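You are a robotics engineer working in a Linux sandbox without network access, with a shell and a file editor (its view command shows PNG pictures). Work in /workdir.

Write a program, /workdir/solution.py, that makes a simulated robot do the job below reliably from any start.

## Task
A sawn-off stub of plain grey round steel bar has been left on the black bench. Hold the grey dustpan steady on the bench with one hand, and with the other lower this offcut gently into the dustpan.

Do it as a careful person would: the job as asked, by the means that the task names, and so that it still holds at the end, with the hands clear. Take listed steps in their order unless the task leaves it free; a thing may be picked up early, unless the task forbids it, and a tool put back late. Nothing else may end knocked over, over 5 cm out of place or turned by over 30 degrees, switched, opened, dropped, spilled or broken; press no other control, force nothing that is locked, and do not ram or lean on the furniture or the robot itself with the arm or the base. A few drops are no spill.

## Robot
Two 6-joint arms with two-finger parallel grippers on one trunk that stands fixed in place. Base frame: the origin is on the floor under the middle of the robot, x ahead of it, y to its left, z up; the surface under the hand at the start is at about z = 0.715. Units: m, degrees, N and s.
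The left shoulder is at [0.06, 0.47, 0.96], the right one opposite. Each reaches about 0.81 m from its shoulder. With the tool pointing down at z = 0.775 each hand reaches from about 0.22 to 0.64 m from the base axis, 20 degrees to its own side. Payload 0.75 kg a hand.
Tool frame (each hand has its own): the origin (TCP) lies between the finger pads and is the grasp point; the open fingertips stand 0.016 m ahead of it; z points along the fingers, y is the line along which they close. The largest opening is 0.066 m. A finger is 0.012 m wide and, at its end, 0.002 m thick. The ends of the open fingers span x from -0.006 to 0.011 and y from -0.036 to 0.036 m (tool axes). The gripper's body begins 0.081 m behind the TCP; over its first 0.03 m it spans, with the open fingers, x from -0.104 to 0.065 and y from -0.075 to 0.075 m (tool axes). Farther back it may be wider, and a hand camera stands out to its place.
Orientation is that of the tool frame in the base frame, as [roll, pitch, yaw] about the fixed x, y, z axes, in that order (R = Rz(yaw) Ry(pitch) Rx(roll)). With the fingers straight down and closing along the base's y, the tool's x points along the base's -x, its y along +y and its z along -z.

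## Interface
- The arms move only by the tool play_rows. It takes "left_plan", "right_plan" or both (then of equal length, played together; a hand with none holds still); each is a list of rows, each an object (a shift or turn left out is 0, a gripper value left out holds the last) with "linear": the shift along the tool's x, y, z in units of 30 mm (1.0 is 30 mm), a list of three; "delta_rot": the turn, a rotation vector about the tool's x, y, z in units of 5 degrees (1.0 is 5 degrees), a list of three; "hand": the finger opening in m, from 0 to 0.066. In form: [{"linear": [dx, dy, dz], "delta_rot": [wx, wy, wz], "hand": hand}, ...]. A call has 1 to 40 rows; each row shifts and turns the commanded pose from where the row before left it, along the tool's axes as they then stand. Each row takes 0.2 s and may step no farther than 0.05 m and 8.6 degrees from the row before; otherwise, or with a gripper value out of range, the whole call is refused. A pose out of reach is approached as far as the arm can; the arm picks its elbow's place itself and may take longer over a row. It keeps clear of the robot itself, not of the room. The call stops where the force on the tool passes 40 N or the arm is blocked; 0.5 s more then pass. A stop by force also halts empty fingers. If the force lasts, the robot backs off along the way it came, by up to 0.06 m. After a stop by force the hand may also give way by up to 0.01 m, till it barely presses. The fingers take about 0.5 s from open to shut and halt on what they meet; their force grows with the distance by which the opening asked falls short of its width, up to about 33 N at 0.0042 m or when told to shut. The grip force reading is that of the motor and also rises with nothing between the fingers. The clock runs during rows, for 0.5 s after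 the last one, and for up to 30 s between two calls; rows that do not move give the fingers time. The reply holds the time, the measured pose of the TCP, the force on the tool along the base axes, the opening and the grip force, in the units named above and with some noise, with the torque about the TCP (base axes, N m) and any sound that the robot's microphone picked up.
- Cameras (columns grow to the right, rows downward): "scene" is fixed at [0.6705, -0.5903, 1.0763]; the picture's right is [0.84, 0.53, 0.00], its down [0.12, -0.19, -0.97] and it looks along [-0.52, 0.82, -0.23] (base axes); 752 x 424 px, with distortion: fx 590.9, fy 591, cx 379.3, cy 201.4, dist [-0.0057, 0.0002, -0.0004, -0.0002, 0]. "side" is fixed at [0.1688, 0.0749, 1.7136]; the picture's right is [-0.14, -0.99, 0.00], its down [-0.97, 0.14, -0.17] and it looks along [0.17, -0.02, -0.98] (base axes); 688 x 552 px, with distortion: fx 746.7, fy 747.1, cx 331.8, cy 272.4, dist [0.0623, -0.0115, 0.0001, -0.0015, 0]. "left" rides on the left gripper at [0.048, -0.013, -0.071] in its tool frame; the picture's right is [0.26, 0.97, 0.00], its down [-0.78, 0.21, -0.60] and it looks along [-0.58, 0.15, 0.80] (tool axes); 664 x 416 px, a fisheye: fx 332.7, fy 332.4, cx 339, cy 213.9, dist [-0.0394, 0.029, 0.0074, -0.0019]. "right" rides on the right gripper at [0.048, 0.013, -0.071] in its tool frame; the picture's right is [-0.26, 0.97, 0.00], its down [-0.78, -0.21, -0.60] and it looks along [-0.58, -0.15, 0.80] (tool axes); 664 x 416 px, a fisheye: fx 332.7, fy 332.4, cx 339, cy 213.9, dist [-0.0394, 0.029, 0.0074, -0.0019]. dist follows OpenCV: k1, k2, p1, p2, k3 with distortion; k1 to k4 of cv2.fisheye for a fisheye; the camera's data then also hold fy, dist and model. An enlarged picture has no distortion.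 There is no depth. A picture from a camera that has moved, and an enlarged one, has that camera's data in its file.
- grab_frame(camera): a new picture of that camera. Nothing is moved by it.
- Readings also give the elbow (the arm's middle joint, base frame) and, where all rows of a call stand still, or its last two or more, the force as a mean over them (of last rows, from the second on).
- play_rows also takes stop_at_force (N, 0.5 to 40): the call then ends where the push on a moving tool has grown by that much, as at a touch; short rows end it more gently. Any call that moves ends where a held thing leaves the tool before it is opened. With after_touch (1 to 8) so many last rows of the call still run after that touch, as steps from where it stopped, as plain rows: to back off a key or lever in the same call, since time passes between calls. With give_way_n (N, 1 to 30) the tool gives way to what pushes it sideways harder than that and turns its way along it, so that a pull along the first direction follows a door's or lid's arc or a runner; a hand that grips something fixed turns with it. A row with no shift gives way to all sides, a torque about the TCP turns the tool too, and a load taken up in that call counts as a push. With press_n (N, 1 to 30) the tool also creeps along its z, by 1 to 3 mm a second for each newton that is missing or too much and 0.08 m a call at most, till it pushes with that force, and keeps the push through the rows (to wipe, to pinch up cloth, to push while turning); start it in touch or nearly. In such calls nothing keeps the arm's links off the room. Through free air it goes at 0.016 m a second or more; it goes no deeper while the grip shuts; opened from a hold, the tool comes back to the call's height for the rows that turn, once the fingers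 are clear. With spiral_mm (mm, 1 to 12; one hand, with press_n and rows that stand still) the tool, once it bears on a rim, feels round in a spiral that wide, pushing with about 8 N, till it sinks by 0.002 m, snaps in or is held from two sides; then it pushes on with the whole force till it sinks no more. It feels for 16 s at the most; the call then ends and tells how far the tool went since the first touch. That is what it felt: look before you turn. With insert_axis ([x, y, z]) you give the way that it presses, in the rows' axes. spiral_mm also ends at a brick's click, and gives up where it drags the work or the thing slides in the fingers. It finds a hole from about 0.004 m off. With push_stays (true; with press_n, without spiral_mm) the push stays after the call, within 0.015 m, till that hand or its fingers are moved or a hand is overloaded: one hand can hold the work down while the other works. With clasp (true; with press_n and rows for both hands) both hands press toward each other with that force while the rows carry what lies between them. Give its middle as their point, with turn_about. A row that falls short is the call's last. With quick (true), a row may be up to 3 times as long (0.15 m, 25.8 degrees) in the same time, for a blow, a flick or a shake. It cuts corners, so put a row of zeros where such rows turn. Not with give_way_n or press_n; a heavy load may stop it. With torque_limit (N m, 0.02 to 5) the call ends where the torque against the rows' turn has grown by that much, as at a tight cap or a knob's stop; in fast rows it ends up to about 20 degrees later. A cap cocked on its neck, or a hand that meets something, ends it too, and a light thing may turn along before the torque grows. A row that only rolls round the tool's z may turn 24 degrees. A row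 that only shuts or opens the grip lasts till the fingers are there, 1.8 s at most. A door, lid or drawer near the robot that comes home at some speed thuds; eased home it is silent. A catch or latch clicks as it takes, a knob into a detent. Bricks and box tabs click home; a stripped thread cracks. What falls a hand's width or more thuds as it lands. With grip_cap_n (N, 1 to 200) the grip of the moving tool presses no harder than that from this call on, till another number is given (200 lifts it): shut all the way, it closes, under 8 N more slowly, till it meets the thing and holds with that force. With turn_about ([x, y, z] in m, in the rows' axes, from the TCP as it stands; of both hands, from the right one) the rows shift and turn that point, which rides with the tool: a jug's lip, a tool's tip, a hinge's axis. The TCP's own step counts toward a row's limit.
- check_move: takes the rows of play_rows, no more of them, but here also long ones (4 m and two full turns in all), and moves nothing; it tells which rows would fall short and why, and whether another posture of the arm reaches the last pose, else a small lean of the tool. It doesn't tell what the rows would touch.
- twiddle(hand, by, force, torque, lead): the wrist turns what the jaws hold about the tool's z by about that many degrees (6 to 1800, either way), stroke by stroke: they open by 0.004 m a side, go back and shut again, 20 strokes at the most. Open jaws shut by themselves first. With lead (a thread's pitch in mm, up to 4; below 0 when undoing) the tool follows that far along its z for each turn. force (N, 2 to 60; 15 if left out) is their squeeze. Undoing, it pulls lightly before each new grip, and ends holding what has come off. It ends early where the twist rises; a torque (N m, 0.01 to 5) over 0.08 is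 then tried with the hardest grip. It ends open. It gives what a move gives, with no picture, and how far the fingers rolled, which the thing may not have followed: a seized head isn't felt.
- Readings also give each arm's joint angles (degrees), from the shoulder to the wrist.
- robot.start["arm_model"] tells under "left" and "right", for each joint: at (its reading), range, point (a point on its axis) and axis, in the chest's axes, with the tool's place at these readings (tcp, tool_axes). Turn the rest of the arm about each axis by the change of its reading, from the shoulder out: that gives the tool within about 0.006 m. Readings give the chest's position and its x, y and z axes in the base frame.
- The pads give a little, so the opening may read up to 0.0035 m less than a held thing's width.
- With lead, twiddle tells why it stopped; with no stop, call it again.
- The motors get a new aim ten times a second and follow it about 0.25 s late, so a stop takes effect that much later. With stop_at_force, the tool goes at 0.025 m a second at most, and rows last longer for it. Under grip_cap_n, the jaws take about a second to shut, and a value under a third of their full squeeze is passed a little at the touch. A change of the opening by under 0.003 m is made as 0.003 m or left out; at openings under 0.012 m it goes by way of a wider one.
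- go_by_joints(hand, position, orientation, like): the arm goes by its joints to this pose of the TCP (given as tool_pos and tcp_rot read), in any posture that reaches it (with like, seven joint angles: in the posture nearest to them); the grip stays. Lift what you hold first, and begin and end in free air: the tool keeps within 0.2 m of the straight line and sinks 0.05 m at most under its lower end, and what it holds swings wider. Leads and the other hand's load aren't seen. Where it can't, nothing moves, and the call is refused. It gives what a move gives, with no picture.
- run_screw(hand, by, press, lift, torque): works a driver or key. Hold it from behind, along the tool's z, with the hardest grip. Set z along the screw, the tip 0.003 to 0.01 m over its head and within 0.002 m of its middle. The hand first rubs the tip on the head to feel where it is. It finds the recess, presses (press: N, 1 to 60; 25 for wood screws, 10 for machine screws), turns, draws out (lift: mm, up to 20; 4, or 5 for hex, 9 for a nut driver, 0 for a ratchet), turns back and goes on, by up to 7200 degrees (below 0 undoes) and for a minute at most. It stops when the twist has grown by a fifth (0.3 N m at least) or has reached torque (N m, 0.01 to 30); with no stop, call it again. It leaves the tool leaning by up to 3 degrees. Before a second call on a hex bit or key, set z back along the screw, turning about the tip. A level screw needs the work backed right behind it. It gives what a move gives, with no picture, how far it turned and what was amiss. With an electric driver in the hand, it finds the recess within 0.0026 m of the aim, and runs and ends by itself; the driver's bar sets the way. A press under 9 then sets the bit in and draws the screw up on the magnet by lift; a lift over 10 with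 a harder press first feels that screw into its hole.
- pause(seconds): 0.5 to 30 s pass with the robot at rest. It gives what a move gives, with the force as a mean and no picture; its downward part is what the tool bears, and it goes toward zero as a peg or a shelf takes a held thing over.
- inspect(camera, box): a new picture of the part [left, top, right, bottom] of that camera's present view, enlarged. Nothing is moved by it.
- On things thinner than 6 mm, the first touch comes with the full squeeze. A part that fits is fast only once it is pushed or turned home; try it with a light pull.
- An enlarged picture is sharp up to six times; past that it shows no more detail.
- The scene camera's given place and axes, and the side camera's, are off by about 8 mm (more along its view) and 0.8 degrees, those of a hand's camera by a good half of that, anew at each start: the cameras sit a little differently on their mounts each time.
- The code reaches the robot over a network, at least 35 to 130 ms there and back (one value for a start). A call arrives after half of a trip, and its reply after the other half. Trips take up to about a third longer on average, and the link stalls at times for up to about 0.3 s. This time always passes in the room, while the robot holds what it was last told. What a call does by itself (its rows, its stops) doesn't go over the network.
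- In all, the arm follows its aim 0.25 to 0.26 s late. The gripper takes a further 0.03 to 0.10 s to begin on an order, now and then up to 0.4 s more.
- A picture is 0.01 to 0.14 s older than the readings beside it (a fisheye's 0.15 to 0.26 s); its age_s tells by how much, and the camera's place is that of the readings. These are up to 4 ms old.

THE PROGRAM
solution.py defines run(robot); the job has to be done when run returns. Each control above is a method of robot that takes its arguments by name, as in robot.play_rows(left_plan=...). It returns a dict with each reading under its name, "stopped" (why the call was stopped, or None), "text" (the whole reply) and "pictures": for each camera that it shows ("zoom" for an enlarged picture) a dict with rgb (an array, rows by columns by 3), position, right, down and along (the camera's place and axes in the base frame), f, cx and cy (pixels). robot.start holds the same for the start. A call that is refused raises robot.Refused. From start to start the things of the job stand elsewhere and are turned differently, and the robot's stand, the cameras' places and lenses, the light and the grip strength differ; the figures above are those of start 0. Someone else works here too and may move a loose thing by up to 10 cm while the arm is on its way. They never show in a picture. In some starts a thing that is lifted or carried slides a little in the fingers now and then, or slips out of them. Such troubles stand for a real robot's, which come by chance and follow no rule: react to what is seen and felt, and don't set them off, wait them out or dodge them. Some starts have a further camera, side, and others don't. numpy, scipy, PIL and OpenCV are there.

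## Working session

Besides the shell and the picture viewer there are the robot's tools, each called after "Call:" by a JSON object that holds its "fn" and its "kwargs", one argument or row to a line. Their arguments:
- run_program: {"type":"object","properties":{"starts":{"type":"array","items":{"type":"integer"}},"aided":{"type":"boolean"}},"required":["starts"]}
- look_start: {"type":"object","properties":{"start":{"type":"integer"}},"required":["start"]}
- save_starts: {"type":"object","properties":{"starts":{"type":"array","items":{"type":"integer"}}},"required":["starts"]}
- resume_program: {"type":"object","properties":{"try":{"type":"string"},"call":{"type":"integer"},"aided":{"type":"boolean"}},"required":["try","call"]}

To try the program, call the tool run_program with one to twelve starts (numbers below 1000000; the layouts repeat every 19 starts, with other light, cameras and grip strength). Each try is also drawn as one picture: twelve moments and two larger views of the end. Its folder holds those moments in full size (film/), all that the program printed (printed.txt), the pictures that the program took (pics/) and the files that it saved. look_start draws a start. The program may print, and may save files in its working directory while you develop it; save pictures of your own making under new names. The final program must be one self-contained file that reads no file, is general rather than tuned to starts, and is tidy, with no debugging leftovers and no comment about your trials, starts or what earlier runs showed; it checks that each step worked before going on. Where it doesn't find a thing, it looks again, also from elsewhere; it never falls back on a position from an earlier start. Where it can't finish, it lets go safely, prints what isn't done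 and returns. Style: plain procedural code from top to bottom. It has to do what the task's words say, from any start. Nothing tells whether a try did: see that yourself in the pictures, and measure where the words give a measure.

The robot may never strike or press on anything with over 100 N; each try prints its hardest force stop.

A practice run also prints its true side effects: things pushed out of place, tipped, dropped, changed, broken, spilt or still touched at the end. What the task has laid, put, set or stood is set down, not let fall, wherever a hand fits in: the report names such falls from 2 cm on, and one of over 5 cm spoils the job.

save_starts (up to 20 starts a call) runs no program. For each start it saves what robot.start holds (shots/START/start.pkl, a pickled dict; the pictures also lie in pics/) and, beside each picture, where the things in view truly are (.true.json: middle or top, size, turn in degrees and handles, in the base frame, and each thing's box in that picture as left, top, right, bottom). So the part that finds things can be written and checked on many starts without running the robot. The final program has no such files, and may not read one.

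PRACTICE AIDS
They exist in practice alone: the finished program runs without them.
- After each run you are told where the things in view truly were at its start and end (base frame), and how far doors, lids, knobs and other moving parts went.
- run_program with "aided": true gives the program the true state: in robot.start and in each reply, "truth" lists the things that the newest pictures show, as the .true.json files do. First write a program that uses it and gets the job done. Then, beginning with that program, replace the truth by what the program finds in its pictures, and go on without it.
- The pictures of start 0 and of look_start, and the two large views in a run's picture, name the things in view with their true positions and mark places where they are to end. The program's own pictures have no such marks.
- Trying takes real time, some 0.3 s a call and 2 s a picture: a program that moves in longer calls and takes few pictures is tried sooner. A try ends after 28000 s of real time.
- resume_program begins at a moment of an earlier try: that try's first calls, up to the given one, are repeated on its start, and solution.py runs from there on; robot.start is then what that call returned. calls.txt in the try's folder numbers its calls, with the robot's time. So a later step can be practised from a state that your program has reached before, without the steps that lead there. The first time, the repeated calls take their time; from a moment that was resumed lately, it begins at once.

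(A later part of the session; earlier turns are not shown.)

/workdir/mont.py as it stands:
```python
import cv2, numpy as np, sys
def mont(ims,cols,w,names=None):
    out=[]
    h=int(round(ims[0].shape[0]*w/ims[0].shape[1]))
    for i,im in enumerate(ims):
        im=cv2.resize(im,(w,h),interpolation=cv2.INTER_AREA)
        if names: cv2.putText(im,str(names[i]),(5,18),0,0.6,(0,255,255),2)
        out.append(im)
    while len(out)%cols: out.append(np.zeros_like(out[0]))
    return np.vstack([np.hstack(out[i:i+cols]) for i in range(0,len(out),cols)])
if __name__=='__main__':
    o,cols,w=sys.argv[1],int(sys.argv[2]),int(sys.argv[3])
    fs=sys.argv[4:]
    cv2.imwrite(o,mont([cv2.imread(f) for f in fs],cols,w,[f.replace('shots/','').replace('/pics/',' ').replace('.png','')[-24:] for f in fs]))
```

View /workdir/v/ends.jpg

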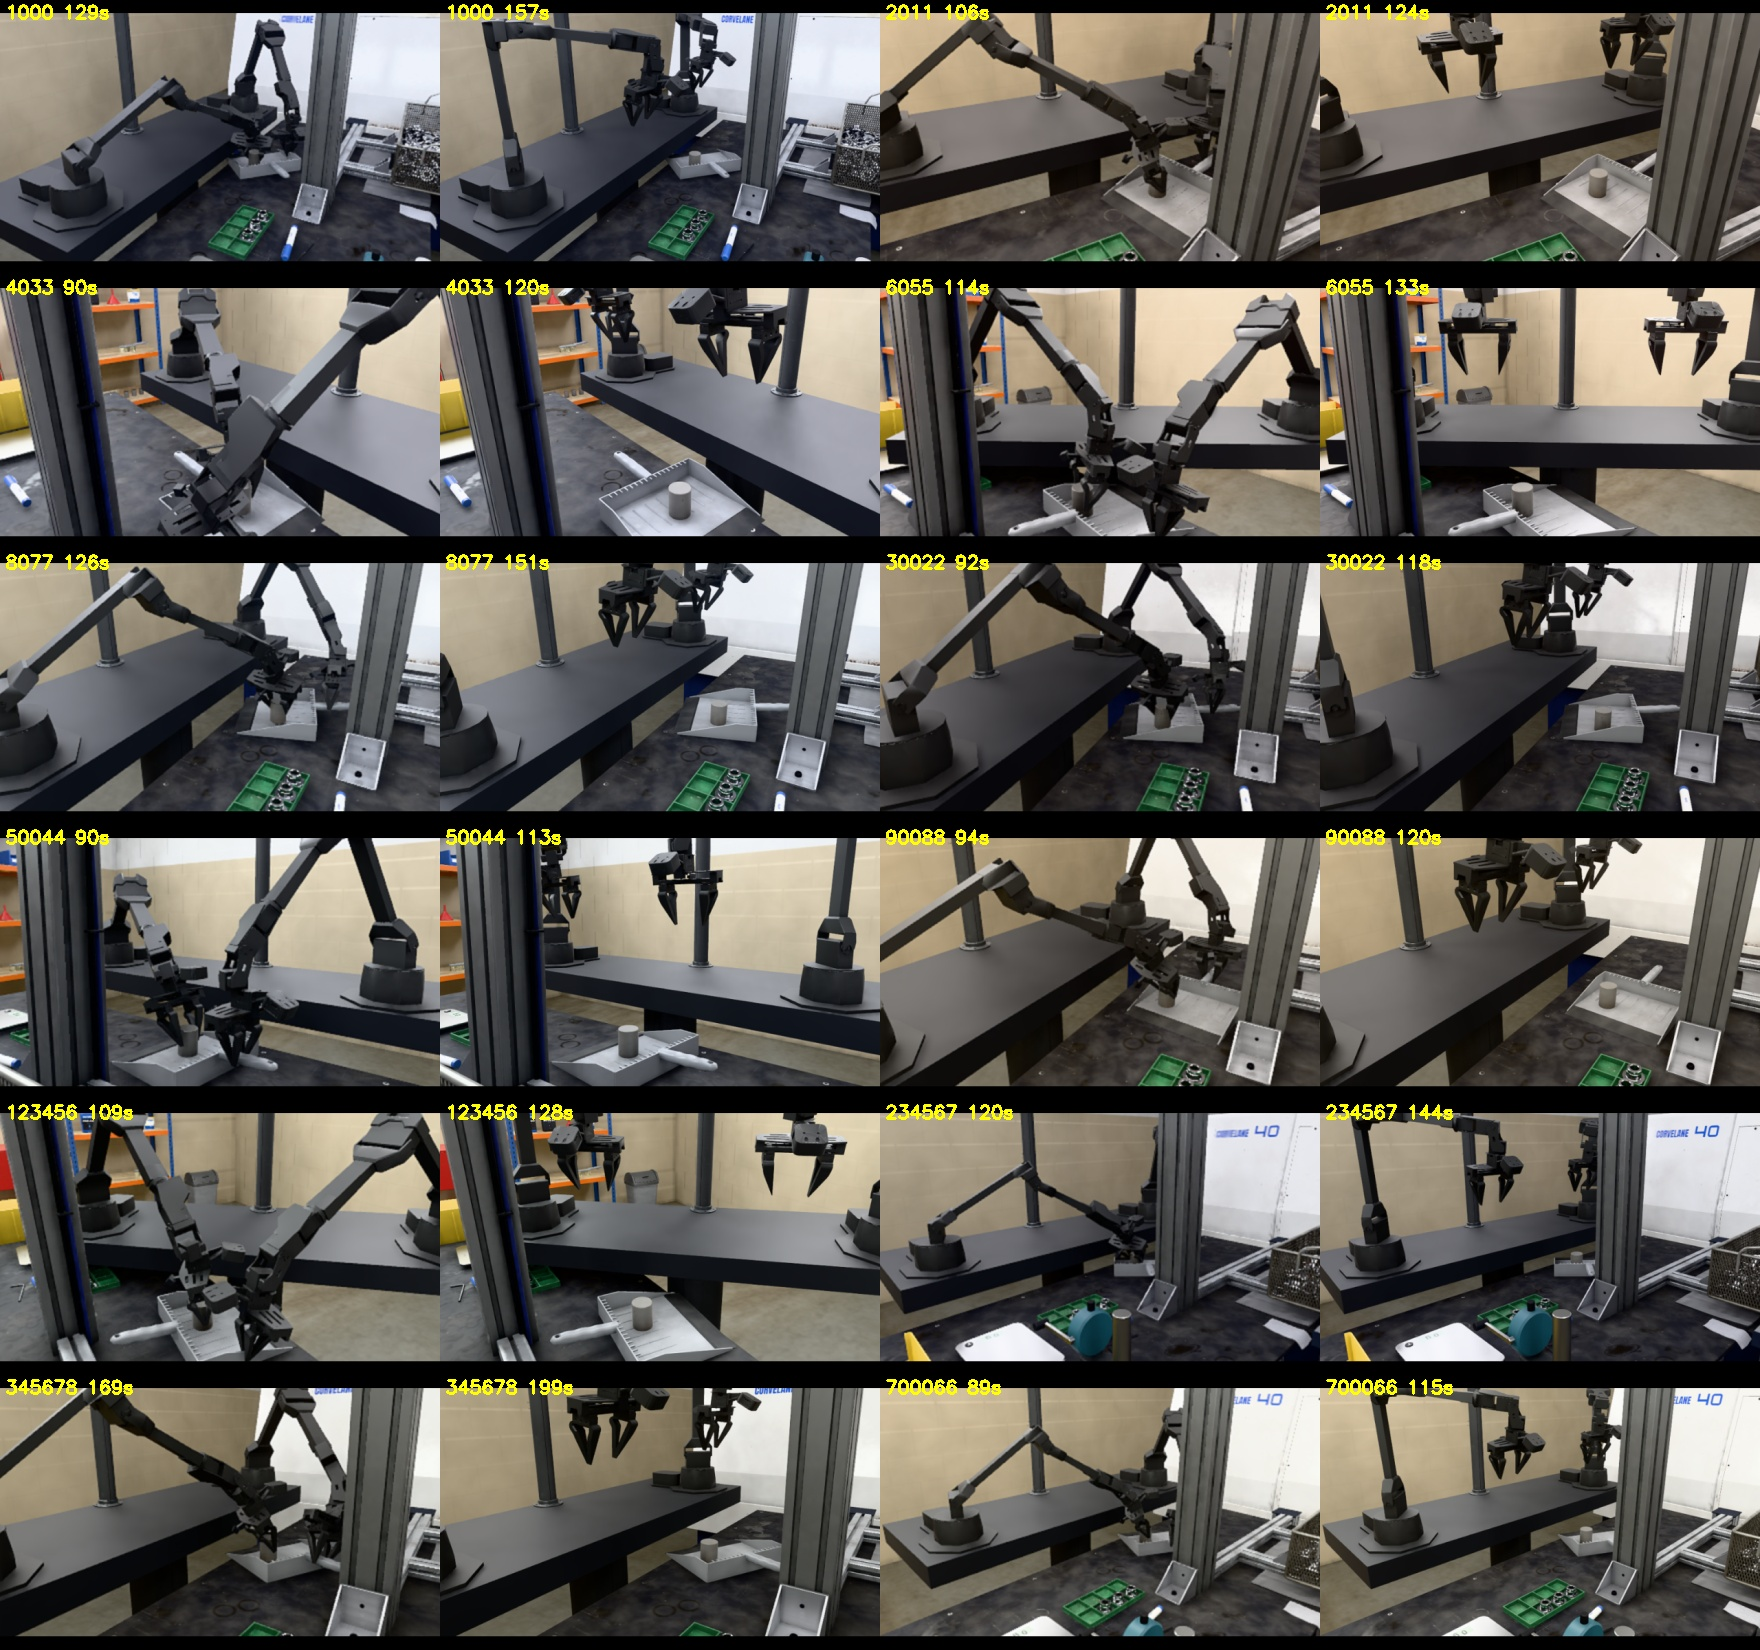

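View /workdir/v/a.jpg

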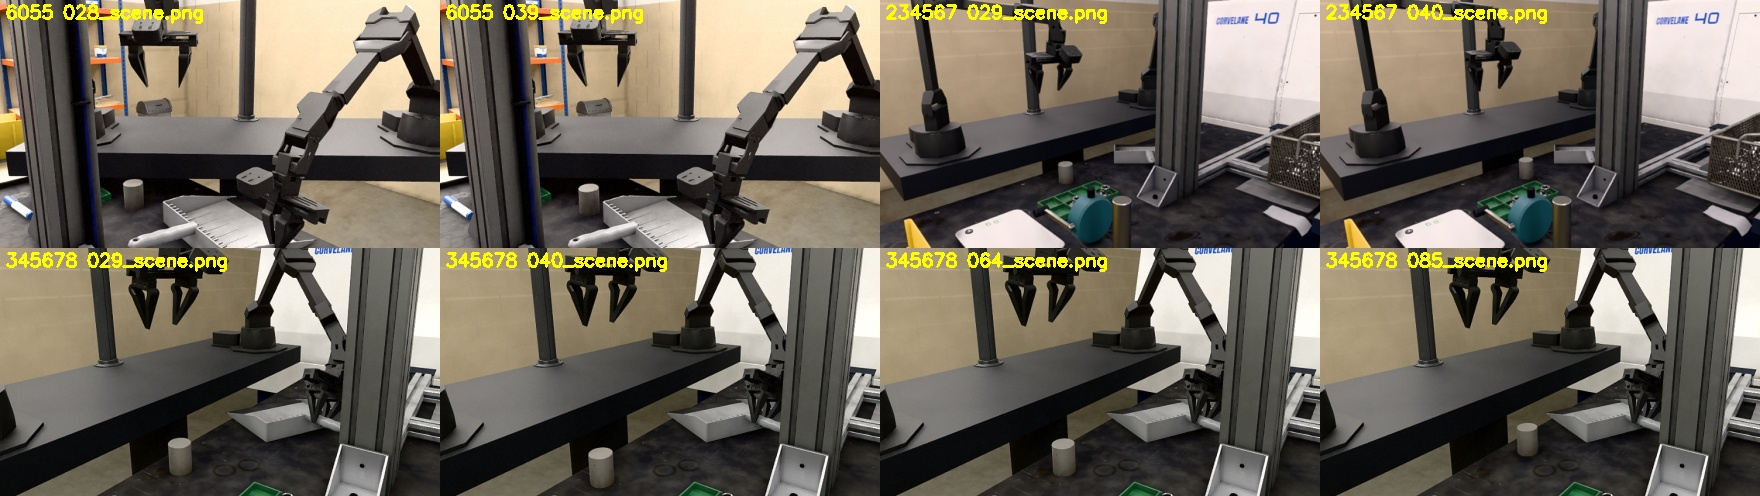

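```bash
cd /workdir; python3 mont.py v/a.jpg 3 480 runs/022_start1000/pics/{036,040,072}_right.png runs/022_start8077/pics/{046,051,078}_right.png; head -12 solution.py; tail -26 solution.py
```

```text
"""Hold the dustpan on the bench with one hand and lower the steel offcut into it with the other.

The dustpan and the offcut are found by fitting their outlines to the pictures. The two
grips are chosen together, so that the arms clear each other and whatever stands tall on
the bench. Each hand is steered to its grip by its own camera, and the offcut is let go only
after the dustpan has been felt to bear it. Lengths are in metres, angles in radians.
"""
import itertools

import cv2
import numpy as np
from scipy import ndimage


def run(robot):
    state = {name: np.zeros(6) for name in DOUBTS}
    state.update({"covariance": np.diag(np.concatenate(list(DOUBTS.values())) ** 2 + 1e-12),
                  "robot": robot, "readings": robot.start,
                  "pan found": False, "hold": None, "lowered": False, "failed": []})
    learn_room(state)
    for _ in range(MOST_STEPS):
        if not survey(state):
            release_pan(state)
            trouble = ("the offcut" if state["pan found"] else "the dustpan") + " was not found"
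        elif state["lowered"] and over_pan(state["pan"], state["bar"][:3], 0.015):
            print("Done: the offcut was lowered into the dustpan and is seen there.")
            return
        else:
            trouble = take_step(state)
        if trouble:
            print(f"Setback: {trouble}.")
    release_pan(state)
    if state["lowered"]:
        print("Not confirmed: the offcut was lowered into the dustpan but is not seen there.")
    else:
        print("Not done: the offcut has not been lowered into the dustpan.")
```

View /workdir/v/a.jpg

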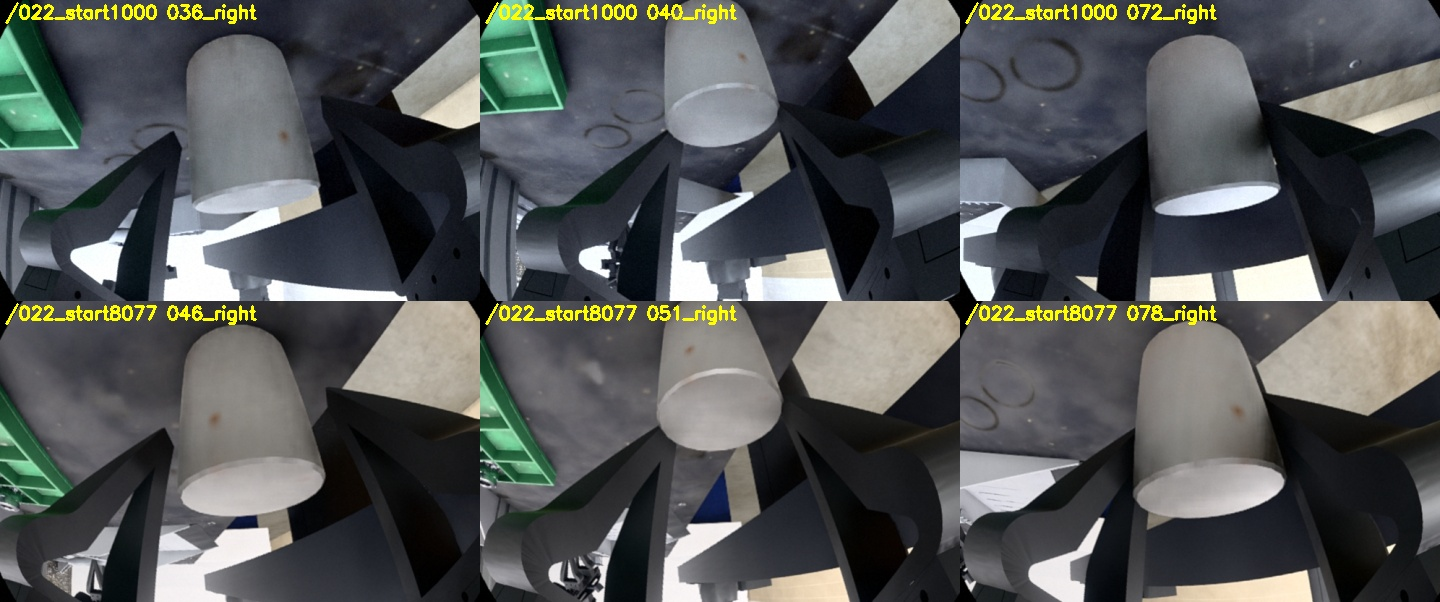

